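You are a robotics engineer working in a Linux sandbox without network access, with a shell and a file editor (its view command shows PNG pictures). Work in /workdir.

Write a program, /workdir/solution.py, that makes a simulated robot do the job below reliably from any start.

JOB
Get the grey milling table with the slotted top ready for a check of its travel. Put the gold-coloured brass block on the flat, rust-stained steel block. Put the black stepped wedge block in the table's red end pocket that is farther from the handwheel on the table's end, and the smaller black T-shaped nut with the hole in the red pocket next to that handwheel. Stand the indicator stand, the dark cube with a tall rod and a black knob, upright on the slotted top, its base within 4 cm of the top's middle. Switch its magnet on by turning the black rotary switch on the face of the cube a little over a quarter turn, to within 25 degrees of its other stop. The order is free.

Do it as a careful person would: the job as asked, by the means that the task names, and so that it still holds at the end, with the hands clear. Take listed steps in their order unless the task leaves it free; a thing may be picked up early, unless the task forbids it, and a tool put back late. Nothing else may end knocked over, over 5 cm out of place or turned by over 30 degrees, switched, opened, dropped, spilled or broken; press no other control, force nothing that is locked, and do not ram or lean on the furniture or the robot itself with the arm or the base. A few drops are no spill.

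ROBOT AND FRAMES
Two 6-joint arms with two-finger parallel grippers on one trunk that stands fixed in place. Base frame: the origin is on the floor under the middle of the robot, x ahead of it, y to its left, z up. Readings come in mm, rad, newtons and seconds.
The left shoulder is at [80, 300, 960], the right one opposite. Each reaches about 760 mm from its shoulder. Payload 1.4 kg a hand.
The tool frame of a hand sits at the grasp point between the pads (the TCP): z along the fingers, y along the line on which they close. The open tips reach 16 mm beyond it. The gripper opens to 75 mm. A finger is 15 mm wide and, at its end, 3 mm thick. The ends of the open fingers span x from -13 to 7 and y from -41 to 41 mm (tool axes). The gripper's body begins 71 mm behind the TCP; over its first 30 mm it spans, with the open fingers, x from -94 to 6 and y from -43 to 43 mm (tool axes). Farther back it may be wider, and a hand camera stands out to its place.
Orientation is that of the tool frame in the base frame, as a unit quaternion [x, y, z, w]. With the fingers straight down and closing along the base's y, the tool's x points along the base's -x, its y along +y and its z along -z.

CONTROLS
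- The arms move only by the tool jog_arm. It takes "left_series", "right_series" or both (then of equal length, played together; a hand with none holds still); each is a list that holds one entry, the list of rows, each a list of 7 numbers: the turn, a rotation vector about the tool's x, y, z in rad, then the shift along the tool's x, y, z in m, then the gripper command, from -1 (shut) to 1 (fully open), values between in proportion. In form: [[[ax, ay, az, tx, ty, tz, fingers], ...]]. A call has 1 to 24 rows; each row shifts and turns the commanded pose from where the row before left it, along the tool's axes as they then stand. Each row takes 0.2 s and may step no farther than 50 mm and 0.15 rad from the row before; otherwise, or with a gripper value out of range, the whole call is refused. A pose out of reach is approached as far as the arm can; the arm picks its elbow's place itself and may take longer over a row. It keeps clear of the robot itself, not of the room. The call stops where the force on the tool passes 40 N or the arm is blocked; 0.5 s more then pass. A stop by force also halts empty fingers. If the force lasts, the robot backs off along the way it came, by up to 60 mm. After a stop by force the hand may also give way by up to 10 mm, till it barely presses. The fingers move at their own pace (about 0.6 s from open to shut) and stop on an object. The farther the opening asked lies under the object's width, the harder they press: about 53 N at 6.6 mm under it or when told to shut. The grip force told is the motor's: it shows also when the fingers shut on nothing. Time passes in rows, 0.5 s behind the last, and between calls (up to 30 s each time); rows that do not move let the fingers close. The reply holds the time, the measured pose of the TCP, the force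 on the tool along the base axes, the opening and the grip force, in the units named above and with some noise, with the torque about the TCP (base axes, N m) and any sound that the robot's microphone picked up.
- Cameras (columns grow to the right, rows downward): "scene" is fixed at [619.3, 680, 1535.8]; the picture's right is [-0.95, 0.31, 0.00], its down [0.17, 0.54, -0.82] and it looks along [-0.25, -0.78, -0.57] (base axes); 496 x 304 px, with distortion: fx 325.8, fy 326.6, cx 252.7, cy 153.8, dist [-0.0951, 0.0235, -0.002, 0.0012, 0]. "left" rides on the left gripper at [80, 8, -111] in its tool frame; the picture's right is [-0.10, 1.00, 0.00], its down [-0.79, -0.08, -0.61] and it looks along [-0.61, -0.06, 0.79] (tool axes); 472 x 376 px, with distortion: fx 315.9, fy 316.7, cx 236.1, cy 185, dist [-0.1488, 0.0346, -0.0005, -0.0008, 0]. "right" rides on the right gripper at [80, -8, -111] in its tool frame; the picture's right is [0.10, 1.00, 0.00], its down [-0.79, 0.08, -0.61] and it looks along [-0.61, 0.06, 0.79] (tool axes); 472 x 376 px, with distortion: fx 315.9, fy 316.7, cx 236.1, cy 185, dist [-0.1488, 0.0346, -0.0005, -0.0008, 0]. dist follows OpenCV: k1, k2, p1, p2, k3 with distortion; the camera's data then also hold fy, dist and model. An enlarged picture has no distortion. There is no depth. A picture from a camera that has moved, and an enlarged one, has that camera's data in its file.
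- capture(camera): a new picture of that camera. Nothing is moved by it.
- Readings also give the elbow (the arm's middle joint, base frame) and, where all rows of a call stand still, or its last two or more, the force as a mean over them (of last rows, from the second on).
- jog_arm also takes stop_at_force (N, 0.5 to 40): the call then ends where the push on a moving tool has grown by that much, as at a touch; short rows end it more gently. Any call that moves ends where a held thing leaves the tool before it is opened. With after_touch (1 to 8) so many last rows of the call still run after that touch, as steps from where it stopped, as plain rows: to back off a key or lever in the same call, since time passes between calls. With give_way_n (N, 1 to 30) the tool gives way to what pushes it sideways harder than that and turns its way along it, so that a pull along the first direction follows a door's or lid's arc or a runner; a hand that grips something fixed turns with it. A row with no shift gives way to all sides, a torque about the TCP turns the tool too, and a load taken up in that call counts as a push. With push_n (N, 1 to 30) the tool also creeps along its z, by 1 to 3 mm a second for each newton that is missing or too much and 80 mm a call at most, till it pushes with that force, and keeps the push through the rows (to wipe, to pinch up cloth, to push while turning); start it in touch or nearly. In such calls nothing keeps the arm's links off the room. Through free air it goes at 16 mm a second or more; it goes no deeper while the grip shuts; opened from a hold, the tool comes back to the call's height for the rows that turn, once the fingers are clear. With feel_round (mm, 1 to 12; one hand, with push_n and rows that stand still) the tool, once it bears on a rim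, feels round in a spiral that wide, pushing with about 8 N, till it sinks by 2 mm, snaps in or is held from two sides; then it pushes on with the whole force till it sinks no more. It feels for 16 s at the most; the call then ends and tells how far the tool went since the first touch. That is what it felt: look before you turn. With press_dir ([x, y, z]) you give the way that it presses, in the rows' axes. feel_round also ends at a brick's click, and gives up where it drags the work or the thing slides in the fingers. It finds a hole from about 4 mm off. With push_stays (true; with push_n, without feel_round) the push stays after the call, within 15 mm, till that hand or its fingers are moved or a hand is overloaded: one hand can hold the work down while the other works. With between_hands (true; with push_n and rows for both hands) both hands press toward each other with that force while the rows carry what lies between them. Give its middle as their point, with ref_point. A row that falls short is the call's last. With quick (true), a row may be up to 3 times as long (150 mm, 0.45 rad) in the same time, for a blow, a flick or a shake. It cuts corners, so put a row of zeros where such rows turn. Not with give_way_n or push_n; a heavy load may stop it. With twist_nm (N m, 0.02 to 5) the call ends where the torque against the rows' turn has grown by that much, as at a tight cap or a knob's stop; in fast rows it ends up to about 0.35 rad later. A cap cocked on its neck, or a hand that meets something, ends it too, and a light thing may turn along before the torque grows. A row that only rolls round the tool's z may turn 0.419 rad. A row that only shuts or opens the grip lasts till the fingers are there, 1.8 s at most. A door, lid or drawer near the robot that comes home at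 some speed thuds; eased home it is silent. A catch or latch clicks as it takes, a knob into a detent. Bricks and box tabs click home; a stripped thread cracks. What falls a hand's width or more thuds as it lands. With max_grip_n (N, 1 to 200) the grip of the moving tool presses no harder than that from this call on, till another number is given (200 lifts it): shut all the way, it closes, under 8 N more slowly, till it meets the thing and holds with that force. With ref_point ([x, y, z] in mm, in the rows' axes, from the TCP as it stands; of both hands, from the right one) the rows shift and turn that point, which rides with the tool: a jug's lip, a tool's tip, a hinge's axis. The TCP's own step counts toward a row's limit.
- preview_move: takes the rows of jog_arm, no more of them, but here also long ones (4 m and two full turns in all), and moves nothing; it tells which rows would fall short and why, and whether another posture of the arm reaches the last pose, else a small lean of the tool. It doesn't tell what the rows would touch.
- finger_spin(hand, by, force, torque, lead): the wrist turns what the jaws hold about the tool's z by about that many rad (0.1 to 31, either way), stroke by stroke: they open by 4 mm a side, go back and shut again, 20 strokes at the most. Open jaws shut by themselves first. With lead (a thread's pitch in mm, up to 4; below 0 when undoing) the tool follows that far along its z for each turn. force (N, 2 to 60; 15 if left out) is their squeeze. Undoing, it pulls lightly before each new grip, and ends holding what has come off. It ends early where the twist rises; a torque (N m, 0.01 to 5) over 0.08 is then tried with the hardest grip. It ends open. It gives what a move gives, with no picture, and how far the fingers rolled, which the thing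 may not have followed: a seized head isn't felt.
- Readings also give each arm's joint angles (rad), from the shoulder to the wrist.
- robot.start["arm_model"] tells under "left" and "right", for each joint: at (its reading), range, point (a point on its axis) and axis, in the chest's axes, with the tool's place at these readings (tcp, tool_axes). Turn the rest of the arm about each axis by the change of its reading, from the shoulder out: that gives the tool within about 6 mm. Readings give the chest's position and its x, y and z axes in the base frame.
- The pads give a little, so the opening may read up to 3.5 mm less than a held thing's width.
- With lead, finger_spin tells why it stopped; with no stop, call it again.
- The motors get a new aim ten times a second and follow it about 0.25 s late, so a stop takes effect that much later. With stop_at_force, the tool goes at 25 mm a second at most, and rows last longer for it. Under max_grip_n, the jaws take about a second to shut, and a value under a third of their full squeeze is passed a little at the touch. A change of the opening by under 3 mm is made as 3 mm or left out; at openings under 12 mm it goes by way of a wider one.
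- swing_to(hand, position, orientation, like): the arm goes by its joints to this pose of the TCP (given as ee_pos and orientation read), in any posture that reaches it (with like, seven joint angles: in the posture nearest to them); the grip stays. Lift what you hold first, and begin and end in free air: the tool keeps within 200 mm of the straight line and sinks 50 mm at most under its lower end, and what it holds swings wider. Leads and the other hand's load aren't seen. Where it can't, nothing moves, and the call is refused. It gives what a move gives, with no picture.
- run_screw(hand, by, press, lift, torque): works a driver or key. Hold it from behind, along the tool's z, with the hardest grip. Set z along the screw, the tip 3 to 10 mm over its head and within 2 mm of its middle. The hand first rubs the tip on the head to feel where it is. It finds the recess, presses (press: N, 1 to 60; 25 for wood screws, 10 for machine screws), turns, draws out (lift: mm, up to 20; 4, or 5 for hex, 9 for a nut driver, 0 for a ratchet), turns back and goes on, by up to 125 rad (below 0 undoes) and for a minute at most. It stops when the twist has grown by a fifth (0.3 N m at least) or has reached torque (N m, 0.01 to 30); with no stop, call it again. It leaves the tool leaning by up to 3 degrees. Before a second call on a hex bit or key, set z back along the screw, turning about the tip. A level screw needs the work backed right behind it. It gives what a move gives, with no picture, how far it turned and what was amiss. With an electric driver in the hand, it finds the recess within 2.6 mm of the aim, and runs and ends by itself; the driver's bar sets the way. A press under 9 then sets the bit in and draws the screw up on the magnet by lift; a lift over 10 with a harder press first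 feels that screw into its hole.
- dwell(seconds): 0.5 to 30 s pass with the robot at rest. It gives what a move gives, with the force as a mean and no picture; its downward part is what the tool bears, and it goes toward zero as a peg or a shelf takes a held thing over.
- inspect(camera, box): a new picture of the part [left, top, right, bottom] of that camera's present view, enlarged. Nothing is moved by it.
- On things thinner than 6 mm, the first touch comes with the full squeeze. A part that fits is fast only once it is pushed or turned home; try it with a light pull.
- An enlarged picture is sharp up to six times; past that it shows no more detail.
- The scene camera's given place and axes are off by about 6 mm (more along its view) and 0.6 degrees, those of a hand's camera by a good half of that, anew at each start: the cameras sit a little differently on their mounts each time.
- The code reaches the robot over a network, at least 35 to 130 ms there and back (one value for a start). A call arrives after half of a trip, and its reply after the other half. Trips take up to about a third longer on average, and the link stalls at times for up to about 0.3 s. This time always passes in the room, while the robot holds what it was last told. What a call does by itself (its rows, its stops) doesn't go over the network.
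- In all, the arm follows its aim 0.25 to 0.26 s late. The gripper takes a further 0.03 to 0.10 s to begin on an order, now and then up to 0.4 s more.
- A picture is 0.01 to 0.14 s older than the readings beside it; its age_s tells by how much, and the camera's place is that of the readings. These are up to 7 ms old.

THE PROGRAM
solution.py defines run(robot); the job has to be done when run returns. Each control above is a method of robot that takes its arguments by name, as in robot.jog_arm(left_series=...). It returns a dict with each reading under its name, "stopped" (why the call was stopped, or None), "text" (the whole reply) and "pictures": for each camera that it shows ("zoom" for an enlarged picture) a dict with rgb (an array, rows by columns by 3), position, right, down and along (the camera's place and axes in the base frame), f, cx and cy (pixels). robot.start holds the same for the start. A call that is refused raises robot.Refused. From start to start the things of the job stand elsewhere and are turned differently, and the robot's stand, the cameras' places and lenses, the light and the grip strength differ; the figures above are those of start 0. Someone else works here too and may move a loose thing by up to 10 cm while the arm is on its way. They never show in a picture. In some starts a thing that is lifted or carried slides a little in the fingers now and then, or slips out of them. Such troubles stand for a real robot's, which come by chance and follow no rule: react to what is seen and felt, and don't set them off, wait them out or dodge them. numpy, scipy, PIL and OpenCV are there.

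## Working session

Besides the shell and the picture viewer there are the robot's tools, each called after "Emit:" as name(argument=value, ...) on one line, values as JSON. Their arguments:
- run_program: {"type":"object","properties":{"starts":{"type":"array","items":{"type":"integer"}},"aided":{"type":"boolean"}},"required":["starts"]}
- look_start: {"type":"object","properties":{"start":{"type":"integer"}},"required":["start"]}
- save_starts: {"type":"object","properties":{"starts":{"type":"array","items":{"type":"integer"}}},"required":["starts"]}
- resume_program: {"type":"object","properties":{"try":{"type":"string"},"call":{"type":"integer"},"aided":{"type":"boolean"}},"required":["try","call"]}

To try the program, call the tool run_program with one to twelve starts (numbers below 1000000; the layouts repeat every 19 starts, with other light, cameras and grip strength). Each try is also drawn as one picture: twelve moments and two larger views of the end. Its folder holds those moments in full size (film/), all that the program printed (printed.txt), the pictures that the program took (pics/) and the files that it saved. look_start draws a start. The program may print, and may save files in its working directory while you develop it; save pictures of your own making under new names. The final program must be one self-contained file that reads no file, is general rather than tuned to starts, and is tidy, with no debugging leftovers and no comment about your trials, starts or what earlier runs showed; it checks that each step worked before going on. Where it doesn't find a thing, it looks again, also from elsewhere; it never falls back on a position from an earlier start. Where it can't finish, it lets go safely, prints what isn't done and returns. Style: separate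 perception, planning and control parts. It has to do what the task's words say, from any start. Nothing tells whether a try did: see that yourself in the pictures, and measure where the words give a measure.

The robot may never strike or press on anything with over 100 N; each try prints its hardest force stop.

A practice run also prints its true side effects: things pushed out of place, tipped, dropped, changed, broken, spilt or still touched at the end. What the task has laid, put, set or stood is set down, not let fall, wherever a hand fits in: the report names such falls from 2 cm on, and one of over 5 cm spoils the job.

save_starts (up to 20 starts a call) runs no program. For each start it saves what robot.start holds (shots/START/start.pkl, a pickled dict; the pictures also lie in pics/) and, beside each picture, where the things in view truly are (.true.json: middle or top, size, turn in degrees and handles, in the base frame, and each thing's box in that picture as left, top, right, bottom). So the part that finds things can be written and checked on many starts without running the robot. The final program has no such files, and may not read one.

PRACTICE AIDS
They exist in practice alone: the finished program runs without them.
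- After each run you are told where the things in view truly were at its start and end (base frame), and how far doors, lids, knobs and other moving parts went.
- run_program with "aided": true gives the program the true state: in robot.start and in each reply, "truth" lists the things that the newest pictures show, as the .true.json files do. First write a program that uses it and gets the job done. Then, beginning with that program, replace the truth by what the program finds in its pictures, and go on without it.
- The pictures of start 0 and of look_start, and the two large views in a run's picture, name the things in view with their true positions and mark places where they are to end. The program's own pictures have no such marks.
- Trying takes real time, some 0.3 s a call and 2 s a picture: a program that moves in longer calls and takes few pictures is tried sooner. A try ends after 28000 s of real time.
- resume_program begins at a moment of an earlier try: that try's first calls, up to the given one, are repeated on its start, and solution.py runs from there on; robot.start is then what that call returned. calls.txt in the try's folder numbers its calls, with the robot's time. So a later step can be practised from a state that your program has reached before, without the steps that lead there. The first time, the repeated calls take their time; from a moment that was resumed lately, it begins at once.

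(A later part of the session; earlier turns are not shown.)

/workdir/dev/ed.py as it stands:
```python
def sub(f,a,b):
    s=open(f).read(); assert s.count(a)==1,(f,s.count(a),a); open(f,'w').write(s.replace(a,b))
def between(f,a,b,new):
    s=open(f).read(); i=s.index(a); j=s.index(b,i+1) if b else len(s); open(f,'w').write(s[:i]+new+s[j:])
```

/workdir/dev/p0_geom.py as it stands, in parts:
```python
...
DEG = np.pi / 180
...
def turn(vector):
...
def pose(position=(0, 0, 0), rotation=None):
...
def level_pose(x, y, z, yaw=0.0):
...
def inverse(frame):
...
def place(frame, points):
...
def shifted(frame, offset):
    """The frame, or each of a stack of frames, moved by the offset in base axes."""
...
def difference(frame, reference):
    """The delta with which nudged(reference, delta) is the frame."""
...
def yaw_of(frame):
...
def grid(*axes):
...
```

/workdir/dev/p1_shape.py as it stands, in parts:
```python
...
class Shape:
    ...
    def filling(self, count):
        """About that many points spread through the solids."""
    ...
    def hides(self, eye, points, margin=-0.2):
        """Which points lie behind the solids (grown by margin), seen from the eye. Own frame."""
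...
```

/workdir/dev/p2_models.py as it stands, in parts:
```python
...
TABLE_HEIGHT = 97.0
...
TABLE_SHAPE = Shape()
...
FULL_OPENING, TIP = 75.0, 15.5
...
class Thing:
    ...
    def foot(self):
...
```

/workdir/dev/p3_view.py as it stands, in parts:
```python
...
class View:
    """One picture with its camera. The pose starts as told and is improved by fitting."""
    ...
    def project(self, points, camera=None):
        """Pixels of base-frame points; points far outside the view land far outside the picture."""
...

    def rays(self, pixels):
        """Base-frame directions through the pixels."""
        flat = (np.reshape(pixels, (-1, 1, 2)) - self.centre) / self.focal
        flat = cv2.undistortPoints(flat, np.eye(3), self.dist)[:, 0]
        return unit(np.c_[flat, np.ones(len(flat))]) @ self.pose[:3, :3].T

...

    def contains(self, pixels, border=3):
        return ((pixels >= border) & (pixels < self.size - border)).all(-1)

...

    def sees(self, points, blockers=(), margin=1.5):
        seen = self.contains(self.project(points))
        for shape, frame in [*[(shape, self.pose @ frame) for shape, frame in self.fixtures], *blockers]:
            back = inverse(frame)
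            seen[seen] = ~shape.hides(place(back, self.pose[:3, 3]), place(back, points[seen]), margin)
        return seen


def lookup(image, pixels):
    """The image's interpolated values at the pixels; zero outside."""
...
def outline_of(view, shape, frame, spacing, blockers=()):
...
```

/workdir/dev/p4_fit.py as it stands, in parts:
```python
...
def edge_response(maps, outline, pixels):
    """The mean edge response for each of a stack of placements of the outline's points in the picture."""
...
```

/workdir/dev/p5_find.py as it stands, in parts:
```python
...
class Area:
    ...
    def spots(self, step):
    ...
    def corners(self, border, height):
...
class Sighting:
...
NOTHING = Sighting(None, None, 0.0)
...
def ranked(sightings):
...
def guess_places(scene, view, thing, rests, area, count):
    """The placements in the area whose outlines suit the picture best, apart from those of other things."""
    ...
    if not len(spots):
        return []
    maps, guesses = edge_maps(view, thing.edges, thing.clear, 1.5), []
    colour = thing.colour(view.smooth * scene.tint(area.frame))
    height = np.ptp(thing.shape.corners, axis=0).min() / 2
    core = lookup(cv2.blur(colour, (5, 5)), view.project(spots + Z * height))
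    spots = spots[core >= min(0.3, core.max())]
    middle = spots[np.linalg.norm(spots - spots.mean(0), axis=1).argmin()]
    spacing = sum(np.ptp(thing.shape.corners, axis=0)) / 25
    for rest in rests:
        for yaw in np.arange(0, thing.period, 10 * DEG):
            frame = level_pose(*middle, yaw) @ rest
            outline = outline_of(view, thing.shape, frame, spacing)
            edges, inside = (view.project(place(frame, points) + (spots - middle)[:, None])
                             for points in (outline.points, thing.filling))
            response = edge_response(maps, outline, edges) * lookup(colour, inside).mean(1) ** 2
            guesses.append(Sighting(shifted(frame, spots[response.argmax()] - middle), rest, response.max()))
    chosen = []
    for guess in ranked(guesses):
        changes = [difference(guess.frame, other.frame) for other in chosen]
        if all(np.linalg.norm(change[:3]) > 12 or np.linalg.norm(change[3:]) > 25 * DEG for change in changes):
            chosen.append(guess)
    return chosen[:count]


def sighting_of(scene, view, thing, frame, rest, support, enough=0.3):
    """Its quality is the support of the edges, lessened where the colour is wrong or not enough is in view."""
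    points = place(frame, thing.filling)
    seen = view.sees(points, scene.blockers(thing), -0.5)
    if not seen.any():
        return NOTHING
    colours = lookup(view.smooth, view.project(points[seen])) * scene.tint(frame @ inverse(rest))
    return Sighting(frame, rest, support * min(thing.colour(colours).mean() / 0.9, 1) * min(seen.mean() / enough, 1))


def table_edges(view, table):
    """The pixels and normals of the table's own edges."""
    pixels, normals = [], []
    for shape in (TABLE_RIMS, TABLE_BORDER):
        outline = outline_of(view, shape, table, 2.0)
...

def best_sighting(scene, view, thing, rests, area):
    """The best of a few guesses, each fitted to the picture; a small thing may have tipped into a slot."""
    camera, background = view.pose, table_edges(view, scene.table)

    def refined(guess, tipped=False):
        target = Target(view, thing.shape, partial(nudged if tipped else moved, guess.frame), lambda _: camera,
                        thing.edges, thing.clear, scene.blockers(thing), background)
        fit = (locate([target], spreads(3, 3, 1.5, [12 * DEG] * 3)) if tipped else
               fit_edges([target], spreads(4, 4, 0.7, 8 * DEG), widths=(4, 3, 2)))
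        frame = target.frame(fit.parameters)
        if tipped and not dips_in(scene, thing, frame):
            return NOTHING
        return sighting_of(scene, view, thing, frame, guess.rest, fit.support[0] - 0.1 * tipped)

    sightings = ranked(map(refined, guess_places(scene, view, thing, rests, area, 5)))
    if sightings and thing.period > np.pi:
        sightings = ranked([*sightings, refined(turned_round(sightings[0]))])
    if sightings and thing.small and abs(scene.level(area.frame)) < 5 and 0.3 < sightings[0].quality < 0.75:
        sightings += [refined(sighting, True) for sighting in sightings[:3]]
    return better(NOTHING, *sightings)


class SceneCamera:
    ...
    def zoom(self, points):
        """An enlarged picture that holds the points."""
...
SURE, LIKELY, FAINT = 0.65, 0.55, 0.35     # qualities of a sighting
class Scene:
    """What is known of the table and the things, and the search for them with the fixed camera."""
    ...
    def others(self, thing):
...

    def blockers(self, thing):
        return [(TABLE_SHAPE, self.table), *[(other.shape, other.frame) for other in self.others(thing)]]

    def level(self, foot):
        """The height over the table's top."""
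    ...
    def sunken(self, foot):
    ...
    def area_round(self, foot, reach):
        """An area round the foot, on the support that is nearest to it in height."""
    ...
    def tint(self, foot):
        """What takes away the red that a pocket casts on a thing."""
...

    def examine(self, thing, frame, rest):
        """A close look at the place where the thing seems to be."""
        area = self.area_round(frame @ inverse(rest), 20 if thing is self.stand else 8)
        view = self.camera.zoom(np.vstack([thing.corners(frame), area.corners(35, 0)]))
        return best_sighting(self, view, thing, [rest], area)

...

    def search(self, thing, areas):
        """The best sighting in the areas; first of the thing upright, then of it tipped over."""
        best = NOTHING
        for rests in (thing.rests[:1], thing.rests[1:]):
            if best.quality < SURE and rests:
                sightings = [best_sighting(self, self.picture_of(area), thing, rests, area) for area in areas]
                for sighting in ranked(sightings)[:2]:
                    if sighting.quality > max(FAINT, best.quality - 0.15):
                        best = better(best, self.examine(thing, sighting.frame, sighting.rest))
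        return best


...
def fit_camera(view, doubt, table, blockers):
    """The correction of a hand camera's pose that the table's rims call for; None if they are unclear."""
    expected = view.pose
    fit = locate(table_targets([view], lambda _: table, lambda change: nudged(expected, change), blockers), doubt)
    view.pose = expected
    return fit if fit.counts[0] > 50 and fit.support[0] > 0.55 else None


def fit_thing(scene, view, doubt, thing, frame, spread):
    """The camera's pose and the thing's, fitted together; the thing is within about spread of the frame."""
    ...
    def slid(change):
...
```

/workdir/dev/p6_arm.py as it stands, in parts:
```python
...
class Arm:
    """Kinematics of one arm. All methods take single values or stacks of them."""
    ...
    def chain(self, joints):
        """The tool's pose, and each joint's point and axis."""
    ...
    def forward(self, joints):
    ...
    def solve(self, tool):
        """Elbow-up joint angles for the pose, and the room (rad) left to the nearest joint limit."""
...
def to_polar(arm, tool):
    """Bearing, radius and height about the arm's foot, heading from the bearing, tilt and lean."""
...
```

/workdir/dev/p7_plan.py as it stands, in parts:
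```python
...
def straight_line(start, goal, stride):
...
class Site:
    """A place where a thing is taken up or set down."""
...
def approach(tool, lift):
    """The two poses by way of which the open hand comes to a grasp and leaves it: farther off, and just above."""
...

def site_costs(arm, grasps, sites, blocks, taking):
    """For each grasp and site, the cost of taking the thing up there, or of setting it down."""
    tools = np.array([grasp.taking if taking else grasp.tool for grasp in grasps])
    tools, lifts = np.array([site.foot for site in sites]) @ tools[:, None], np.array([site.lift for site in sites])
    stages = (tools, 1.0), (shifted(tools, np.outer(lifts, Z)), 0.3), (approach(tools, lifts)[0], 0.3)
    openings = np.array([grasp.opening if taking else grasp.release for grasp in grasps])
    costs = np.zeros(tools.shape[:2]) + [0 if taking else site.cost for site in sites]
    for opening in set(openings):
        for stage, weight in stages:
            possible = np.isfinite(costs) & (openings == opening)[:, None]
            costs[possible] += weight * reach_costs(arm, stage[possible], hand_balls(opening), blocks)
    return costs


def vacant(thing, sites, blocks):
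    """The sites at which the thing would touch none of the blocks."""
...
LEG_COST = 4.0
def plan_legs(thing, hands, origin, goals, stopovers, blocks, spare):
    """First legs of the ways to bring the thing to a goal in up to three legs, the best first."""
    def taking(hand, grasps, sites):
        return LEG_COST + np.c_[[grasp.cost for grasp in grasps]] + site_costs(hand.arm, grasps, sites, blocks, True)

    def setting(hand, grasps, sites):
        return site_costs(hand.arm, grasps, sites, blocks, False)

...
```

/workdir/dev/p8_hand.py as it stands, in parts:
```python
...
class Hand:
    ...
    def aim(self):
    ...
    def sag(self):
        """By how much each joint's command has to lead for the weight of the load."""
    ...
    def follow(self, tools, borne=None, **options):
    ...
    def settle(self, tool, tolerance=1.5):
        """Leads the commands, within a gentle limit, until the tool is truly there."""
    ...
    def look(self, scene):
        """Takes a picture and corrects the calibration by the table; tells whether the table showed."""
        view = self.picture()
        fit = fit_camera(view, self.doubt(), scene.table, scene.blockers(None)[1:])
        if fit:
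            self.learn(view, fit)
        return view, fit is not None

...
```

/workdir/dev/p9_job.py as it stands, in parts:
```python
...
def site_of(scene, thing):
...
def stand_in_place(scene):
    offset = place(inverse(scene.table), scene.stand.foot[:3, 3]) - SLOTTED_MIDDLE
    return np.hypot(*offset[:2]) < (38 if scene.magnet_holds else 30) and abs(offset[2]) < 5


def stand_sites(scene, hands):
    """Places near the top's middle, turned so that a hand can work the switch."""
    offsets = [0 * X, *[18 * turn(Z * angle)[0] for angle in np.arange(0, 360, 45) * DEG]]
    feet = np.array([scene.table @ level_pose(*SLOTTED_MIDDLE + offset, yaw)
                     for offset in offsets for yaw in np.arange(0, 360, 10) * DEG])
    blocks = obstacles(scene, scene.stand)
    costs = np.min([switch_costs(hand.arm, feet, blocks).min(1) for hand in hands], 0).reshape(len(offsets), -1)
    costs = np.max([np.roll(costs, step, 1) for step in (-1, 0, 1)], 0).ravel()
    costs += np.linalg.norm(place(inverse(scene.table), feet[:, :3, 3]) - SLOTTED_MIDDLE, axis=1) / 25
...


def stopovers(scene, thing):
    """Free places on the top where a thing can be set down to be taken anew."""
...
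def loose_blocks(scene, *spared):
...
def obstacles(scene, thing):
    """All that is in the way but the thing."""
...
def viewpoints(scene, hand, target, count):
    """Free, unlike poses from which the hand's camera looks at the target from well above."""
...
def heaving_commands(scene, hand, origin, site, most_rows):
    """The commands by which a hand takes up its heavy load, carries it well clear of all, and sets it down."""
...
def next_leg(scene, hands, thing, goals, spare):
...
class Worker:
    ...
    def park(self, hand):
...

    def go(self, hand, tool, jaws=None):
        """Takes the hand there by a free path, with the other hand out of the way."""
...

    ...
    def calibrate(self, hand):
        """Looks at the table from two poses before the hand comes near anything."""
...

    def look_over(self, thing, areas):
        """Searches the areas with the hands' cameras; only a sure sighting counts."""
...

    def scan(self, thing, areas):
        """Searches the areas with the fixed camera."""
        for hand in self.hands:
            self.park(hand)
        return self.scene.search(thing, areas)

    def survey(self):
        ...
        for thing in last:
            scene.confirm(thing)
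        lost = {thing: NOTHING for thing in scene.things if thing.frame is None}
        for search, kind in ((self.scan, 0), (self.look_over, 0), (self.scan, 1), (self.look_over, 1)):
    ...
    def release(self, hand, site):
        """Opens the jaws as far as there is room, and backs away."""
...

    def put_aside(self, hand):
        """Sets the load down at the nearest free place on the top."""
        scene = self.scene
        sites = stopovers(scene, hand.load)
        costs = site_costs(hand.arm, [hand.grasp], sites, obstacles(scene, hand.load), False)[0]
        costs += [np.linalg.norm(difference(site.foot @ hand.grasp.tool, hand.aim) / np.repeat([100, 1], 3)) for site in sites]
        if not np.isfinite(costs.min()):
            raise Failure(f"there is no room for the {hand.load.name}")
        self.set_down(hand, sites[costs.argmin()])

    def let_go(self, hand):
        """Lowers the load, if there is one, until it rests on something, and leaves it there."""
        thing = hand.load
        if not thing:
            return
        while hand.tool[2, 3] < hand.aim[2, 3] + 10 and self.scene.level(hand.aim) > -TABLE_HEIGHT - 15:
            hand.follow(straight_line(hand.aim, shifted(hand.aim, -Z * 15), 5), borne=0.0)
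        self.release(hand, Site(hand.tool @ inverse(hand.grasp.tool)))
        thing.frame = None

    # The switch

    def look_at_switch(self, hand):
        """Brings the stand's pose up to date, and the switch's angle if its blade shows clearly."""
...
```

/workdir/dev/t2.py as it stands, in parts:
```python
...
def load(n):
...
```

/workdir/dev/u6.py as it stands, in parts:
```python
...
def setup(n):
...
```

View /workdir/runs/019_start27/film/07_265s.png

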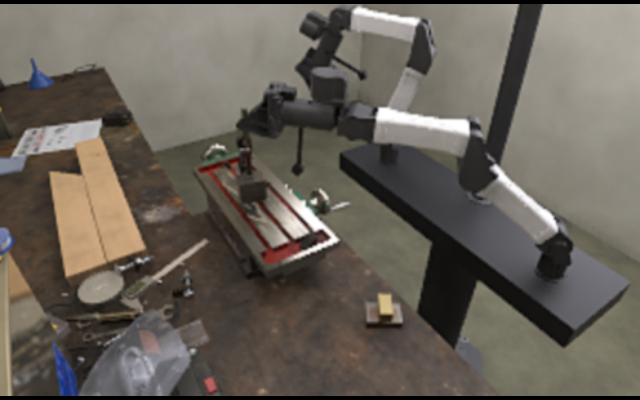

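```bash
cd /workdir/dev; python - <<'E'
from lib import *
np.set_printoptions(suppress=True,linewidth=220,formatter={'float':lambda v:'%5.1f'%v})
rows=[]
for f in sorted(glob.glob('../runs/01*/data.pkl')):
    run=f.split('/')[2]; n=int(run.split('start')[1])%19
    start=pickle.load(open(f'../shots/{n}/start.pkl','rb'))
    for d in pickle.load(open(f,'rb')):
        if 'F' not in d: continue
        arm=Arm(start,d['side']); q,room=arm.solve(d['reading'])
        tool,pts,ax=arm.chain(q)
        J=np.vstack([np.cross(ax,tool[:3,3]-pts).T/1000,ax.T])
        tau=J.T@np.r_[d['F'],d.get('T',[0,0,0])]
        rows.append((run,d['call'],d['load'],q/DEG,np.array(d['F']),tau,len(d['commands']),d.get('borne')))
free=[r for r in rows if r[2] is None]
T=np.abs([r[5] for r in free]); print('free tau 50/90/99',*np.percentile(T,[50,90,99],axis=0))
F=np.array([np.linalg.norm(r[4]) for r in free]); e=np.array([r[3][2] for r in free])
for lo in range(20,130,10):
    m=(e>=lo)&(e<lo+10)
    if m.any(): print(lo,m.sum(),np.percentile(F[m],[50,90,100]))
for r in rows:
    if r[2]=='indicator stand' and r[6]>1: print(r[0],r[1],r[3].round().astype(int),r[4],r[5],r[6],r[7])
E
```

```text
free tau 50/90/99 [  0.3   0.5   1.0   0.6   0.1   0.1] [  0.9   1.3   2.4   1.8   0.4   0.2] [  1.6   2.1   3.6   3.1   0.9   0.4]
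30 3 [ 13.2  14.0  14.2]
40 54 [  6.5  13.0  15.7]
50 181 [  6.2  12.0  15.9]
60 189 [  3.8   9.5  12.8]
70 138 [  4.7   8.4  14.0]
80 98 [  3.8   7.2  21.1]
90 139 [  3.3   7.1  10.0]
100 215 [  3.1   5.5   8.8]
110 65 [  3.6   5.5   6.8]
120 35 [  3.0   5.5   8.7]
011_start6 100 [ 26  13  97   6 143  21] [ -2.4   1.4  -7.6] [ -0.5   3.0   3.2   1.3  -0.1   0.1] 9 1.0
011_start6 101 [ 26  13  94  13 142  21] [ -5.3   4.7 -14.1] [ -1.8   5.3   6.2   2.6   0.2  -0.0] 5 1.0
011_start6 108 [ 41  30  50  28 100   2] [ -8.1   7.3 -18.9] [ -0.4   8.2   8.2   5.0   0.1  -0.0] 5 1.0
011_start6 113 [41 31 49 28 99  2] [ -3.6   3.2 -15.0] [ -0.1   7.3   6.4   3.4  -0.1   0.1] 5 1.0
011_start6 114 [41 31 48 29 99  2] [ -4.7   6.3 -16.9] [ -1.2   7.8   7.2   4.1   0.2   0.1] 2 1.0
011_start6 118 [ 41  31  48  29 100   2] [ -4.6   4.7 -16.6] [ -0.6   7.9   7.1   4.0   0.1   0.2] 5 1.0
016_start4 88 [-10   4  84  35  26 -38] [  2.8  -1.8   1.7] [ -1.0   0.1  -0.7  -0.5   0.3  -0.0] 18 0.0
016_start6 95 [38 28 58 18 87 -1] [  2.8  -2.4   0.1] [  0.0   0.6  -0.2  -0.5   0.0   0.0] 20 0.0
017_start11 88 [ 11  -1  95  12 118   9] [  2.2   0.0  -1.1] [ -0.0   0.9   0.3  -0.0  -0.1  -0.0] 19 0.0
017_start14 116 [28 44 50 -3 57  3] [ -8.5   4.2  -2.7] [  1.1   0.1   1.4   1.1  -0.9   0.2] 21 0.0
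017_start14 131 [ 21  18  71  23 136  17] [ -3.1  -2.6  -4.2] [ -1.1   1.3   1.9   1.1   0.4  -0.2] 19 0.0
017_start3 103 [43 31 64  1 93  1] [  6.1  -6.2   3.0] [  0.3   0.1  -1.5  -1.1  -0.1   0.1] 18 0.0
017_start9 232 [ 37  47  47 -10  67   4] [  4.2  -2.7   0.5] [ -0.5   0.6  -0.2  -0.2   0.3  -0.1] 22 0.0
018_start19 118 [43 29 67 -3 92  3] [ -6.7   6.7  -6.0] [ -0.2   1.3   2.7   1.6   0.1   0.0] 18 0.0
018_start2 161 [ 18  18  81   2 148   8] [  6.6   3.4   4.0] [  1.6  -0.2  -1.7  -0.9  -0.9   0.1] 20 0.0
018_start28 100 [37 47 46 -9 67  4] [  9.6  -7.2   3.4] [ -0.8   0.1  -1.4  -1.1   0.9  -0.1] 21 0.0
018_start3 92 [43 32 64 -1 93  1] [  7.3  -4.8   2.4] [ -0.9   0.1  -1.5  -1.2   0.2  -0.0] 18 0.0
019_start24 125 [34 33 61  0 82 -2] [ -6.7   5.3  -5.3] [ -0.2   1.3   2.5   1.5  -0.1   0.1] 19 0.0
019_start27 124 [ 44  49  45 -14  93   4] [  7.5  -7.0   2.9] [ -0.0   0.5  -0.7  -0.4  -0.1  -0.1] 5 0.0
019_start27 125 [ 44  48  49 -20  93   4] [  5.5  -5.9   4.2] [  0.3  -0.9  -1.5  -0.7  -0.1  -0.0] 5 0.0
019_start29 137 [ 41  27  69  -9 101   0] [  0.8  -0.6  -1.8] [ -0.0   1.1   0.7   0.2  -0.0   0.1] 20 0.0
019_start32 95 [42 21 69 17 95  0] [  1.3   0.6  -1.6] [ -0.7   1.0   0.7   0.3   0.1   0.0] 19 0.0
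019_start35 123 [38 28 67 -8 89 -5] [ -4.2   3.0  -5.8] [  0.1   2.0   2.5   1.2  -0.0   0.1] 20 0.0
```

```bash
cd /workdir/dev; cat > u32.py <<'E'
from u6 import *
np.set_printoptions(suppress=True,linewidth=220,formatter={'float':lambda v:'%6.1f'%v})
FR=np.array([0.35,0.8,0.7,0.06,0.05,0.04])
def reading(arm,q,tau):
    tool,pts,ax=arm.chain(q); J=np.vstack([np.cross(ax,tool[:3,3]-pts).T/1000,ax.T])
    return np.linalg.solve(J.T,tau)[:3]
for n in map(int,sys.argv[1:]):
    job=setup(n); sc=job.scene; hands=job.worker.hands
    sc.nut.frame=sc.table@level_pose(0,-196,-16); sc.wedge.frame=sc.table@level_pose(0,192,-16); sc.brass.frame=sc.steel.frame@level_pose(0,0,20,np.pi/2)
    thing=sc.stand; origin=site_of(sc,thing)
    leg=next_leg(sc,hands,thing,stand_sites(sc,hands),28)
    h=copy.copy(leg.hand); h.load,h.grasp,h.opening=thing,leg.grasp,12
    h.posture=h.arm.solve(origin.foot@leg.grasp.tool)[0]
    cmds=heaving_commands(sc,h,origin,leg.site,99)
    ends=[h.arm.solve(F@leg.grasp.tool) for F in (origin.foot,leg.site.foot)]
    print(n,h.side,len(cmds),'cost %.1f'%leg.cost,*[(q/DEG).round().astype(int) for q,r in ends],'worst F',*['%.0f'%max(np.linalg.norm(reading(h.arm,q,FR*s)) for s in grid(*[(-1,1)]*6)) for q,r in ends],'mincmd elbow %.0f'%min(h.arm.solve(c)[0][2]/DEG for c in cmds))
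    if len(sys.argv)==2:
      for i,c in enumerate(cmds):
        qc=h.arm.solve(c)[0]; h.borne=1; h.posture=qc
        for _ in range(8): h.posture=qc-h.sag()
        print(i+1,c[:3,3],qc/DEG,'loaded',h.arm.forward(h.posture)[:3,3],h.posture/DEG)
E
python u32.py 8; python u32.py 0 1 2 3 4 5 6 7 9 10 11 12 13 14 15 16 17 18
```

```text
8 left 19 cost 7.5 [  2  31  95 -43  56   3] [ 43  41  56 -13  93   0] worst F 7 12 mincmd elbow 36
1 [ 659.7  188.3 1113.5] [   1.6   29.7   94.0  -48.2   56.0    3.4] loaded [ 652.8  192.7  976.7] [   1.6   35.1   97.8  -34.0   57.2    1.6]
2 [ 653.5  189.1 1161.8] [   1.6   28.0   92.6  -53.7   56.2    3.5] loaded [ 658.2  190.7 1013.7] [   1.6   33.5   96.7  -37.6   56.6    2.3]
3 [ 641.8  190.1 1209.4] [   1.6   26.3   91.3  -59.1   56.5    3.5] loaded [ 660.4  188.5 1052.2] [   1.6   32.0   95.7  -41.5   56.0    3.1]
4 [ 630.3  190.6 1254.8] [   1.6   23.5   87.8  -56.5   56.6    3.5] loaded [ 659.5  187.5 1094.1] [   1.6   29.2   92.3  -38.3   55.6    3.5]
5 [ 622.0  176.3 1299.0] [   3.5   21.4   81.3  -48.1   58.4    3.0] loaded [ 659.3  171.9 1134.4] [   3.5   27.2   85.9  -29.6   57.5    3.1]
6 [ 614.1  148.8 1337.5] [   7.2   21.3   73.5  -40.3   61.6    2.6] loaded [ 659.0  141.2 1167.6] [   7.2   27.2   78.2  -21.5   60.8    2.6]
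7 [ 609.4  115.2 1368.8] [  11.6   23.5   63.3  -31.8   65.5    2.2] loaded [ 660.1  103.4 1193.7] [  11.6   29.5   68.0  -12.6   64.9    2.1]
8 [ 598.1   74.1 1391.0] [  17.1   25.7   55.9  -27.0   70.3    1.7] loaded [ 653.3   55.9 1209.9] [  17.1   31.8   60.6   -7.4   69.9    1.6]
9 [ 583.9   31.9 1409.1] [  22.9   28.8   47.6  -22.2   75.4    1.2] loaded [ 642.2    6.3 1223.1] [  22.9   35.0   52.4   -2.2   75.1    1.1]
10 [ 567.0  -10.1 1419.8] [  28.8   32.0   41.0  -19.9   80.6    0.7] loaded [ 626.9  -43.7 1229.1] [  28.8   38.4   45.8    0.6   80.3    0.7]
11 [ 550.0  -53.9 1414.8] [  34.6   34.3   39.2  -20.6   85.7    0.2] loaded [ 606.8  -93.5 1219.9] [  34.6   40.8   44.0    0.1   85.6    0.2]
12 [ 529.9  -97.6 1407.4] [  40.5   37.2   36.1  -20.4   90.9   -0.2] loaded [ 582.3 -142.2 1209.9] [  40.5   43.8   40.9    0.2   90.9   -0.3]
13 [ 514.9 -119.1 1397.7] [  43.7   36.3   40.6  -24.5   93.7   -0.5] loaded [ 563.9 -165.5 1198.8] [  43.7   42.9   45.5   -3.8   93.8   -0.5]
14 [ 525.2 -128.9 1352.8] [  43.7   34.6   52.2  -32.1   93.7   -0.5] loaded [ 564.7 -166.3 1153.3] [  43.7   41.2   57.1  -11.8   93.7   -0.5]
15 [ 539.6 -142.5 1309.1] [  43.7   36.1   53.3  -27.5   93.7   -0.5] loaded [ 565.6 -167.6 1115.9] [  43.7   42.6   58.0   -8.7   93.7   -0.4]
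16 [ 550.8 -153.2 1264.0] [  43.7   37.6   54.4  -22.8   93.7   -0.5] loaded [ 564.8 -167.1 1079.8] [  43.7   43.9   59.0   -5.6   93.6   -0.4]
17 [ 558.9 -160.8 1218.0] [  43.7   39.1   55.5  -18.2   93.7   -0.5] loaded [ 562.2 -164.9 1044.9] [  43.7   45.3   59.9   -2.6   93.5   -0.3]
18 [ 563.6 -165.2 1171.5] [  43.7   40.6   56.6  -13.5   93.7   -0.6] loaded [ 558.2 -161.3 1011.3] [  43.7   46.6   60.7    0.2   93.5   -0.3]
19 [ 564.0 -165.6 1166.3] [  43.7   40.8   56.8  -13.0   93.7   -0.6] loaded [ 557.6 -160.8 1007.7] [  43.7   46.7   60.8    0.5   93.5   -0.3]
0 left 18 cost 5.3 [ -8  13 110 -23  32  -8] [43 30 66  0 93  0] worst F 6 10 mincmd elbow 45
1 left 18 cost 5.3 [-13  25  93 -17  27 -10] [35 32 62  1 85  0] worst F 7 11 mincmd elbow 41
2 right 21 cost 5.3 [ 38  44  64 -13  79  -1] [ 15  10  91  -5 135   5] worst F 10 7 mincmd elbow 45
3 left 19 cost 5.3 [  5  13 110 -27  49  -4] [ 47  31  64   1 107   1] worst F 6 10 mincmd elbow 48
4 right 16 cost 4.6 [43 20 92 -7 76 -4] [ -9   6  82  40  25 -35] worst F 7 9 mincmd elbow 54
5 left 18 cost 5.3 [-18   8 115 -22  27 -10] [35 32 62  1 85  0] worst F 6 11 mincmd elbow 46
6 left 19 cost 4.7 [  8   2 114 -11  78  -3] [38 27 60 18 89  0] worst F 6 11 mincmd elbow 37
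7 left 19 cost 6.0 [ 10  12 112 -29 100   1] [39 35 57  3 89  0] worst F 6 12 mincmd elbow 30
9 left 22 cost 7.8 [ 28  31  96 -47 147  -8] [ 37  44  51 -11  67   2] worst F 7 14 mincmd elbow 25
10 left 20 cost 5.3 [-14  25  94 -23  51  -4] [35 32 62  1 85  0] worst F 7 11 mincmd elbow 40
11 right 19 cost 4.6 [ 35   8 107 -10 107   5] [ 12   0  94  14 121   9] worst F 6 7 mincmd elbow 62
12 right 19 cost 5.3 [ 41  45  63 -13 101   1] [ 3  5 98 -8 73 -2] worst F 11 7 mincmd elbow 45
13 left 20 cost 4.6 [-21   6 108  -5  50 -13] [43 17 74 14 93  1] worst F 6 9 mincmd elbow 53
14 left 19 cost 10.8 [ 27  48  57  -6 145   7] [36 34 59  2 86  0] worst F 12 12 mincmd elbow 34
15 left 21 cost 4.7 [  4  20  90   3 138  17] [39 27 60 18 89  0] worst F 7 11 mincmd elbow 34
16 left 20 cost 5.3 [ -7  27  92 -24  69  -2] [35 32 63  1 85  0] worst F 7 11 mincmd elbow 41
17 left 19 cost 6.0 [ 10  12 112 -29 100   1] [39 35 57  3 89  0] worst F 6 12 mincmd elbow 31
18 right 19 cost 6.2 [42 55 45 -5 92  0] [ 6  8 95 -7 66 -2] worst F 16 7 mincmd elbow 27
```

```bash
cd /workdir/dev; cat > e40.py <<'E'
from ed import *
# load
sub('p5_find.py','''    view.pose = expected
    return slid(free.parameters) if free.support[0] > max(LIKELY, still.support[0] + 0.15) else None
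''','''    view.pose = expected
    clearer = free.support[0] > max(LIKELY, still.support[0] + 0.15)
    fuller = free.support[0] * free.counts[0] > still.support[0] * still.counts[0]
    return slid(free.parameters) if clearer and fuller and free.parameters[0] > -2 else None
''')
# hiding
sub('p3_view.py','''    def sees(self, points, blockers=(), margin=1.5):
        seen = self.contains(self.project(points))
        for shape, frame in [*[(shape, self.pose @ frame) for shape, frame in self.fixtures], *blockers]:
            back = inverse(frame)
            seen[seen] = ~shape.hides(place(back, self.pose[:3, 3]), place(back, points[seen]), margin)
        return seen
''','''    def in_sight(self, points, blockers, margin=1.5):
        """Which points lie behind none of the blockers, each a shape with its pose, grown by margin."""
        free = np.ones(len(points), bool)
        for shape, frame in blockers:
            back = inverse(frame)
            free[free] = ~shape.hides(place(back, self.pose[:3, 3]), place(back, points[free]), margin)
        return free

    def sees(self, points, blockers=(), margin=1.5):
        fixtures = [(shape, self.pose @ frame) for shape, frame in self.fixtures]
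        return self.contains(self.project(points)) & self.in_sight(points, [*fixtures, *blockers], margin)
''')
between('p3_view.py','    def rays(self','    def contains(','')
sub('p5_find.py','''    spacing = sum(np.ptp(thing.shape.corners, axis=0)) / 25
''','''    spacing = sum(np.ptp(thing.shape.corners, axis=0)) / 25
    walls = [(TABLE_SHAPE, scene.table)] if scene.sunken(area.frame) else []
''')
sub('p5_find.py','''            outline = outline_of(view, thing.shape, frame, spacing)
            edges, inside = (view.project(place(frame, points) + (spots - middle)[:, None])
                             for points in (outline.points, thing.filling))
            response = edge_response(maps, outline, edges) * lookup(colour, inside).mean(1) ** 2
            guesses.append(Sighting(shifted(frame, spots[response.argmax()] - middle), rest, response.max()))
''','''            outline = outline_of(view, thing.shape, frame, spacing, walls)
            body = thing.filling[view.in_sight(place(frame, thing.filling), walls)]
            if len(body):
                edges, inside = (view.project(place(frame, points) + (spots - middle)[:, None])
                                 for points in (outline.points, body))
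                response = edge_response(maps, outline, edges) * lookup(colour, inside).mean(1) ** 2
                guesses.append(Sighting(shifted(frame, spots[response.argmax()] - middle), rest, response.max()))
''')
sub('p5_find.py','''    """Its quality is the support of the edges, lessened where the colour is wrong or not enough is in view."""
    points = place(frame, thing.filling)
    seen = view.sees(points, scene.blockers(thing), -0.5)
    if not seen.any():
        return NOTHING
    colours = lookup(view.smooth, view.project(points[seen])) * scene.tint(frame @ inverse(rest))
    return Sighting(frame, rest, support * min(thing.colour(colours).mean() / 0.9, 1) * min(seen.mean() / enough, 1))
''','''    """Its quality is the support of the edges, lessened where the colour is wrong or not enough is in view.

    A small thing also has to stand out from the other things, whose parts may look like it.
    """
    points = place(frame, thing.filling)
    seen = view.sees(points, scene.blockers(thing), -0.5)
    if not seen.any():
        return NOTHING
    colours = lookup(view.smooth, view.project(points[seen])) * scene.tint(frame @ inverse(rest))
    apart = view.in_sight(points, scene.shapes(thing), 4).mean() if thing.small else 1
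    shares = [thing.colour(colours).mean() / 0.9, seen.mean() / enough, apart / 0.5]
    return Sighting(frame, rest, support * np.prod(np.minimum(shares, 1)))
''')
sub('p5_find.py','''def best_sighting(scene, view, thing, rests, area):
    """The best of a few guesses, each fitted to the picture; a small thing may have tipped into a slot."""
''','''def best_sighting(scene, view, thing, rests, area, hints=()):
    """The best of the hints and a few guesses, each fitted to the picture; a small thing may tip into a slot."""
''')
sub('p5_find.py','ranked(map(refined, guess_places(scene, view, thing, rests, area, 5)))','ranked(map(refined, [*hints, *guess_places(scene, view, thing, rests, area, 5)]))')
sub('p5_find.py','''    def blockers(self, thing):
        return [(TABLE_SHAPE, self.table), *[(other.shape, other.frame) for other in self.others(thing)]]
''','''    def shapes(self, spared=None):
        return [(other.shape, other.frame) for other in self.others(spared)]

    def blockers(self, spared):
        return [(TABLE_SHAPE, self.table), *self.shapes(spared)]
''')
sub('p8_hand.py','scene.blockers(None)[1:]','scene.shapes()')
between('p5_find.py','    def examine(self','    def search(self','''    def surroundings(self, thing, frame, rest):
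        """The area just round the pose, and the thing lying level in its middle."""
        foot = frame @ inverse(rest)
        area = self.area_round(foot, 20 if thing is self.stand else 8)
        return area, Sighting(area.frame @ level_pose(0, 0, 0, yaw_of(foot)) @ rest, rest, 0.0)

    def examine(self, thing, frame, rest):
        """A close look at the place where the thing seems to be."""
        area, hint = self.surroundings(thing, frame, rest)
        view = self.camera.zoom(np.vstack([thing.corners(frame), area.corners(35, 0)]))
        return best_sighting(self, view, thing, [rest], area, [hint])

    def is_hidden(self, thing):
        """Whether the fixed camera has no good view of the thing's place."""
        points = place(thing.frame, thing.filling)
        return self.camera.overview.sees(points, self.blockers(thing), 0).mean() < 0.6

''')
between('p9_job.py','    def look_over(self','    def scan(self','''    def look_over(self, thing, areas, hints=()):
        """Searches the areas with the hands' cameras; only a sure sighting counts."""
        rests = [hint.rest for hint in hints] or thing.rests
        for area in areas:
            middle = area.frame[:3, 3]
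            hand = min(self.hands, key=lambda hand: np.linalg.norm(hand.arm.base - middle))
            if hand not in self.calibrated:
                self.calibrate(hand)
            for tool in viewpoints(self.scene, hand, middle, 1):
                self.go(hand, tool, FULL_OPENING)
                sighting = best_sighting(self.scene, hand.look(self.scene)[0], thing, rests, area, hints)
                if sighting.quality > SURE:
                    return sighting
        return NOTHING

    def confirm(self, thing):
        """Forgets the thing's pose unless it is still about there; where that is unclear, a hand looks too."""
        scene = self.scene
        self.park_both()
        sighting = scene.examine(thing, thing.frame, thing.rest)
        if sighting.quality < LIKELY and (sighting.quality > FAINT or scene.is_hidden(thing)):
            area, hint = scene.surroundings(thing, thing.frame, thing.rest)
            sighting = self.look_over(thing, [area], [hint])
        thing.frame = sighting.frame if sighting.quality > LIKELY else None

''')
sub('p9_job.py','''        for hand in self.hands:
            self.park(hand)
        return self.scene.search(thing, areas)
''','''        self.park_both()
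        return self.scene.search(thing, areas)
''')
sub('p9_job.py','''        for hand in self.hands:
            self.park(hand)
        scene.pictures = {}
''','''        self.park_both()
        scene.pictures = {}
''')
sub('p9_job.py','            scene.confirm(thing)\n','            self.confirm(thing)\n')
sub('p9_job.py','''    def go(self, hand, tool, jaws=None):''','''    def park_both(self):
        for hand in self.hands:
            self.park(hand)

    def go(self, hand, tool, jaws=None):''')
between('p9_job.py','    def put_aside(self','    # The switch','''    def put_aside(self, hand):
        """Sets the load down at the nearest free place on the top; if there is none, where it is."""
        scene, sites = self.scene, stopovers(self.scene, hand.load)
        tools = [shifted(site.foot, Z * site.lift) @ hand.grasp.tool for site in sites]
        costs = site_costs(hand.arm, [hand.grasp], sites, obstacles(scene, hand.load), False)[0]
        costs += [np.linalg.norm(difference(tool, hand.aim) / np.repeat([100, 1], 3)) for tool in tools]
        if np.isfinite(costs.min()):
            with suppress(Failure):
                self.go(hand, tools[costs.argmin()])
                hand.look(scene)
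                hand.settle(tools[costs.argmin()], 2)
        self.let_go(hand)

    def let_go(self, hand):
        """Lowers the load, if there is one, until it rests on something, and leaves it there."""
        if not hand.load:
            return
        start = hand.tool[2, 3] - hand.aim[2, 3]
        while hand.tool[2, 3] < hand.aim[2, 3] + max(start, 0) + 8 and self.scene.level(hand.aim) > -TABLE_HEIGHT - 15:
            hand.follow(straight_line(hand.aim, shifted(hand.aim, -Z * 10), 5), borne=0.0)
        self.release(hand, Site(hand.tool @ inverse(hand.grasp.tool)))

''')
sub('p9_job.py','''        start = hand.tool[2, 3] - hand.aim[2, 3]
        while hand.tool[2, 3] < hand.aim[2, 3] + max(start, 0) + 8 and self.scene.level(hand.aim) > -TABLE_HEIGHT - 15:
''','''        while hand.tool[2, 3] < hand.aim[2, 3] + 10 and self.scene.level(hand.aim) > -TABLE_HEIGHT - 15:
''')
# strain
sub('p7_plan.py','''def site_costs(arm, grasps, sites, blocks, taking):
    """For each grasp and site, the cost of taking the thing up there, or of setting it down."""''','''def site_costs(arm, thing, grasps, sites, blocks, taking):
    """For each grasp and site, the cost of taking the thing up there, or of setting it down.

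    The heavier the thing, the more it counts that the arm is not stretched.
    """''')
sub('p7_plan.py','''    stages = (tools, 1.0), (shifted(tools, np.outer(lifts, Z)), 0.3), (approach(tools, lifts)[0], 0.3)
''','''    raised = shifted(tools, np.outer(lifts, Z))
    stages = (tools, 1.0), (raised, 0.3 + thing.weight ** 2 / 60), (approach(tools, lifts)[0], 0.3)
''')
sub('p7_plan.py','''        return LEG_COST + np.c_[[grasp.cost for grasp in grasps]] + site_costs(hand.arm, grasps, sites, blocks, True)
''','''        costs = site_costs(hand.arm, thing, grasps, sites, blocks, True)
        return LEG_COST + np.c_[[grasp.cost for grasp in grasps]] + costs
''')
sub('p7_plan.py','return site_costs(hand.arm, grasps, sites, blocks, False)','return site_costs(hand.arm, thing, grasps, sites, blocks, False)')
sub('p9_job.py','site_costs(hand.arm, [hand.grasp], sites,','site_costs(hand.arm, hand.load, [hand.grasp], sites,')
sub('p9_job.py','[18 * turn(Z * angle)[0]','[20 * turn(Z * angle)[0]')
sub('p9_job.py','(38 if scene.magnet_holds else 30)','(38 if scene.magnet_holds else 31)')
E
PYTHONPATH=. python e40.py; grep -n "rays\|on_plane" p*.py; (python u32.py 0 1 2 3 4 5 6 7 8 9 &  python u32.py 10 11 12 13 14 15 16 17 18; wait) | sort -n; nproc
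```

```text
p6_arm.py:90:    heading, tilt, lean = np.broadcast_arrays(heading, tilt, lean)
0 left 18 cost 5.3 [ -8  13 110 -23  32  -8] [43 30 66  0 93  0] worst F 6 10 mincmd elbow 45
1 left 18 cost 5.4 [-13  25  93 -17  27 -10] [35 32 62  1 85  0] worst F 7 11 mincmd elbow 41
2 right 20 cost 5.3 [ 41  43  65 -14  92   0] [ 18  15  85   0 147   8] worst F 10 8 mincmd elbow 42
3 left 18 cost 5.3 [  2  18 104 -23  36  -7] [43 29 66  0 93  0] worst F 7 10 mincmd elbow 48
4 right 16 cost 4.6 [43 20 92 -7 76 -4] [ -9   6  82  40  25 -35] worst F 7 9 mincmd elbow 54
5 left 18 cost 5.4 [-18   8 115 -22  27 -10] [35 32 62  1 85  0] worst F 6 11 mincmd elbow 46
6 left 19 cost 5.1 [  8   2 114 -11  78  -3] [38 27 60 18 89  0] worst F 6 11 mincmd elbow 37
7 left 19 cost 6.8 [ -5  22 111 -49  45   5] [ 39  37  64 -16  89   0] worst F 6 10 mincmd elbow 49
8 left 19 cost 8.1 [  2  31  95 -43  56   3] [ 43  41  57 -13  93   0] worst F 7 12 mincmd elbow 38
9 left 22 cost 9.6 [ 28  31  96 -47 147  -8] [ 37  44  52 -12  67   2] worst F 7 13 mincmd elbow 27
10 left 20 cost 5.4 [-11  22  99 -25  64  -2] [35 32 62  1 85  0] worst F 7 11 mincmd elbow 40
11 right 19 cost 4.6 [ 35   8 107 -10 107   5] [ 12   0  94  14 121   9] worst F 6 7 mincmd elbow 62
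12 right 19 cost 5.3 [ 41  45  63 -13 101   1] [ 3  5 98 -8 73 -2] worst F 11 7 mincmd elbow 45
13 left 20 cost 4.6 [-21   6 108  -5  50 -13] [43 17 74 14 93  1] worst F 6 9 mincmd elbow 53
14 left 20 cost 11.9 [ 28  48  68 -35 145  -7] [ 30  36  66 -17  60   3] worst F 10 10 mincmd elbow 42
15 left 21 cost 5.2 [  4  20  90   3 138  17] [39 27 60 18 89  0] worst F 7 11 mincmd elbow 34
16 left 20 cost 5.4 [ 12  38  73 -12 147   8] [35 32 63  1 85  0] worst F 9 11 mincmd elbow 40
17 left 19 cost 6.8 [ -5  22 111 -49  45   5] [ 39  37  64 -16  89   0] worst F 6 10 mincmd elbow 49
18 right 19 cost 6.9 [ 42  53  59 -26  92   0] [  6   7 106 -28  66   2] worst F 12 6 mincmd elbow 43
2
```

```bash
cd /workdir/dev; cat > u33.py <<'E'
from u6 import *
for n in map(int,sys.argv[1:]):
    job=setup(n); sc=job.scene; hands=job.worker.hands
    sc.nut.frame=sc.table@level_pose(0,-196,-16); sc.wedge.frame=sc.table@level_pose(0,192,-16); sc.brass.frame=sc.steel.frame@level_pose(0,0,20,np.pi/2)
    thing=sc.stand; origin=site_of(sc,thing)
    print(n,sc.table[:3,3],origin.foot[:3,3])
    goals=vacant(thing,stand_sites(sc,hands),loose_blocks(sc,thing,sc.steel))
    legs=plan_legs(thing,hands,origin,goals,stopovers(sc,thing),obstacles(sc,thing),28)
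    for leg in legs[:6]:
        h=leg.hand; t=leg.site.foot@leg.grasp.tool
        print('  ',h.side,'%.1f'%leg.cost,'site %.1f'%leg.site.cost,place(inverse(sc.table),leg.site.foot[:3,3]).round(),round(yaw_of(leg.site.foot)/DEG),(to_polar(h.arm,t)[3:5]/DEG).round(),*[(h.arm.solve(shifted(t,Z*z))[0]/DEG).round()[2] for z in (0,25,45)],'room %.2f'%h.arm.solve(shifted(t,Z*25))[1])
E
python u33.py 8 9 15; grep -E "table" ../runs/019_start27/log.txt; python -c "
import pickle
d=pickle.load(open('../runs/019_start27/table.pkl','rb')); print(d['table'][:3,3],d['truth']['slotted table top'])"
```

```text
8 [ 579. -174.  977.] [660. 188. 880.]
   left 8.1 site 1.3 [-14.  10.   0.] -130 [ 3. 95.] 57.0 49.0 41.0 room 0.24
   left 8.2 site 1.4 [-14.  10.   0.] -110 [ 3. 95.] 57.0 49.0 41.0 room 0.24
   left 8.2 site 1.4 [-14.  10.   0.] -120 [ 3. 95.] 57.0 49.0 41.0 room 0.24
   left 8.3 site 1.4 [-14.  10.   0.] -100 [ 3. 95.] 57.0 49.0 41.0 room 0.24
   left 8.8 site 1.3 [-14.  10.   0.] -130 [13. 95.] 55.0 46.0 36.0 room 0.21
   left 12.0 site 1.3 [-14.  10.   0.] -130 [23. 95.] 48.0 37.0 19.0 room 0.13
9 [ 578. -174.  977.] [614. 164. 880.]
   left 9.6 site 1.3 [-14.  10.   0.] -50 [-17.  95.] 52.0 43.0 32.0 room 0.18
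   right 14.5 site 1.5 [  0. -24.   0.] -50 [-61.  85.] 56.0 45.0 32.0 room 0.18
15 [529. -74. 977.] [591. 382. 880.]
   left 5.2 site 0.6 [ 0. -4.  0.] -130 [-1. 75.] 60.0 50.0 38.0 room 0.24
   left 5.2 site 0.6 [ 0. -4.  0.] -120 [-1. 75.] 60.0 50.0 38.0 room 0.24
   left 5.2 site 0.6 [ 0. -4.  0.] -80 [-1. 75.] 60.0 50.0 38.0 room 0.24
   left 5.2 site 0.6 [ 0. -4.  0.] -60 [-1. 75.] 60.0 50.0 38.0 room 0.24
   left 5.2 site 0.6 [ 0. -4.  0.] -70 [-1. 75.] 60.0 50.0 38.0 room 0.24
   left 5.2 site 0.6 [ 0. -4.  0.] -50 [-1. 75.] 60.0 50.0 38.0 room 0.24
[8 41s] table [ 567.1 -176.3  971. ] -0.7
[ 567.05643377 -176.27722767  970.96384505] {'name': 'slotted table top', 'top': [579.0, -178.0, 977.0], 'size': [340.0, 160.0], 'yaw': -90.0}
```

```bash
cd /workdir/dev; cat > u34.py <<'E'
from lib import *
import time,re
def scene_at(run,state):
    tb=pickle.load(open(f'../runs/{run}/table.pkl','rb')); sc=Scene(None); sc.table=tb['table']
    for t,s in zip(sc.things,state):
        t.rest=np.eye(4)
        if s: t.frame=level_pose(*place(sc.table,s[:3]),s[3]*DEG)
    return sc
def ex(sc,run,n,thing,at):
    d=pickle.load(open(f'../runs/{run}/z{n:03d}.pkl','rb')); v=View(d['pic']); v.pose=d['pose']; t=time.time()
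    F=level_pose(*place(sc.table,at[:3]),at[3]*DEG); area,hint=sc.surroundings(thing,F,np.eye(4)); out=[]
    for hints in ([hint],[]):
        s=best_sighting(sc,v,thing,[np.eye(4)],area,hints)
        out.append('none' if s.frame is None else '%.2f %s %.0f'%(s.quality,place(inverse(sc.table),s.frame[:3,3]),yaw_of(s.frame)/DEG))
    print(run,n,thing.name,at,*out,'%.1fs'%(time.time()-t),'seen %.2f'%v.sees(place(F,thing.filling),sc.blockers(thing),0).mean())
if __name__=='__main__':
    r='019_start24'; sc=scene_at(r,[(2,-4,0,-79),(-111,277,-97,-5),(-110,278,-77,175),None,(2,-196,-16,0)])
    ex(sc,r,133,sc.wedge,(-48,192,-16,1)); ex(sc,r,141,sc.wedge,(26,-107,0,-169)); ex(sc,r,148,sc.wedge,(30,-110,0,-79)); ex(sc,r,164,sc.wedge,(33,-128,0,-79)); ex(sc,r,134,sc.nut,(2,-196,-16,0)); ex(sc,r,131,sc.steel,(-111,277,-97,-5))
    r='019_start27'; sc=scene_at(r,[(3,-13,0,-107),(-88,376,-97,146),(-89,377,-77,145),None,(1,-198,-16,178)])
    ex(sc,r,132,sc.wedge,(-25,192,-16,-1)); ex(sc,r,133,sc.nut,(1,-198,-16,178)); ex(sc,r,148,sc.wedge,(-47,184,0,178)); ex(sc,r,147,sc.wedge,(-60,-200,-16,156))
E
python u34.py
```

```text
019_start24 133 wedge block (-48, 192, -16, 1) 0.81 [-50.28 192.49 -16.03] 1 0.81 [-50.28 192.49 -16.03] 1 1.4s seen 0.85
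019_start24 141 wedge block (26, -107, 0, -169) none none 0.7s seen 0.17
019_start24 148 wedge block (30, -110, 0, -79) none none 0.7s seen 0.38
019_start24 164 wedge block (33, -128, 0, -79) none none 0.7s seen 0.33
019_start24 134 T-nut (2, -196, -16, 0) 0.93 [   2.32 -196.01  -16.  ] 1 0.93 [   2.34 -196.03  -16.01] 1 0.5s seen 0.62
019_start24 131 steel block (-111, 277, -97, -5) 0.81 [-111.31  276.83  -97.07] -5 0.81 [-111.31  276.83  -97.07] -5 0.6s seen 0.65
019_start27 132 wedge block (-25, 192, -16, -1) 0.91 [-26.77 192.22 -16.14] -2 0.91 [-26.77 192.22 -16.14] -2 1.2s seen 0.85
019_start27 133 T-nut (1, -198, -16, 178) 0.95 [   0.65 -197.9   -16.  ] 179 0.94 [   0.61 -197.94  -16.02] 178 0.5s seen 0.75
019_start27 148 wedge block (-47, 184, 0, 178) 0.40 [-30.96 194.44  -1.08] -104 0.40 [-30.96 194.44  -1.08] -104 1.7s seen 1.00
019_start27 147 wedge block (-60, -200, -16, 156) none none 0.7s seen 0.15
```

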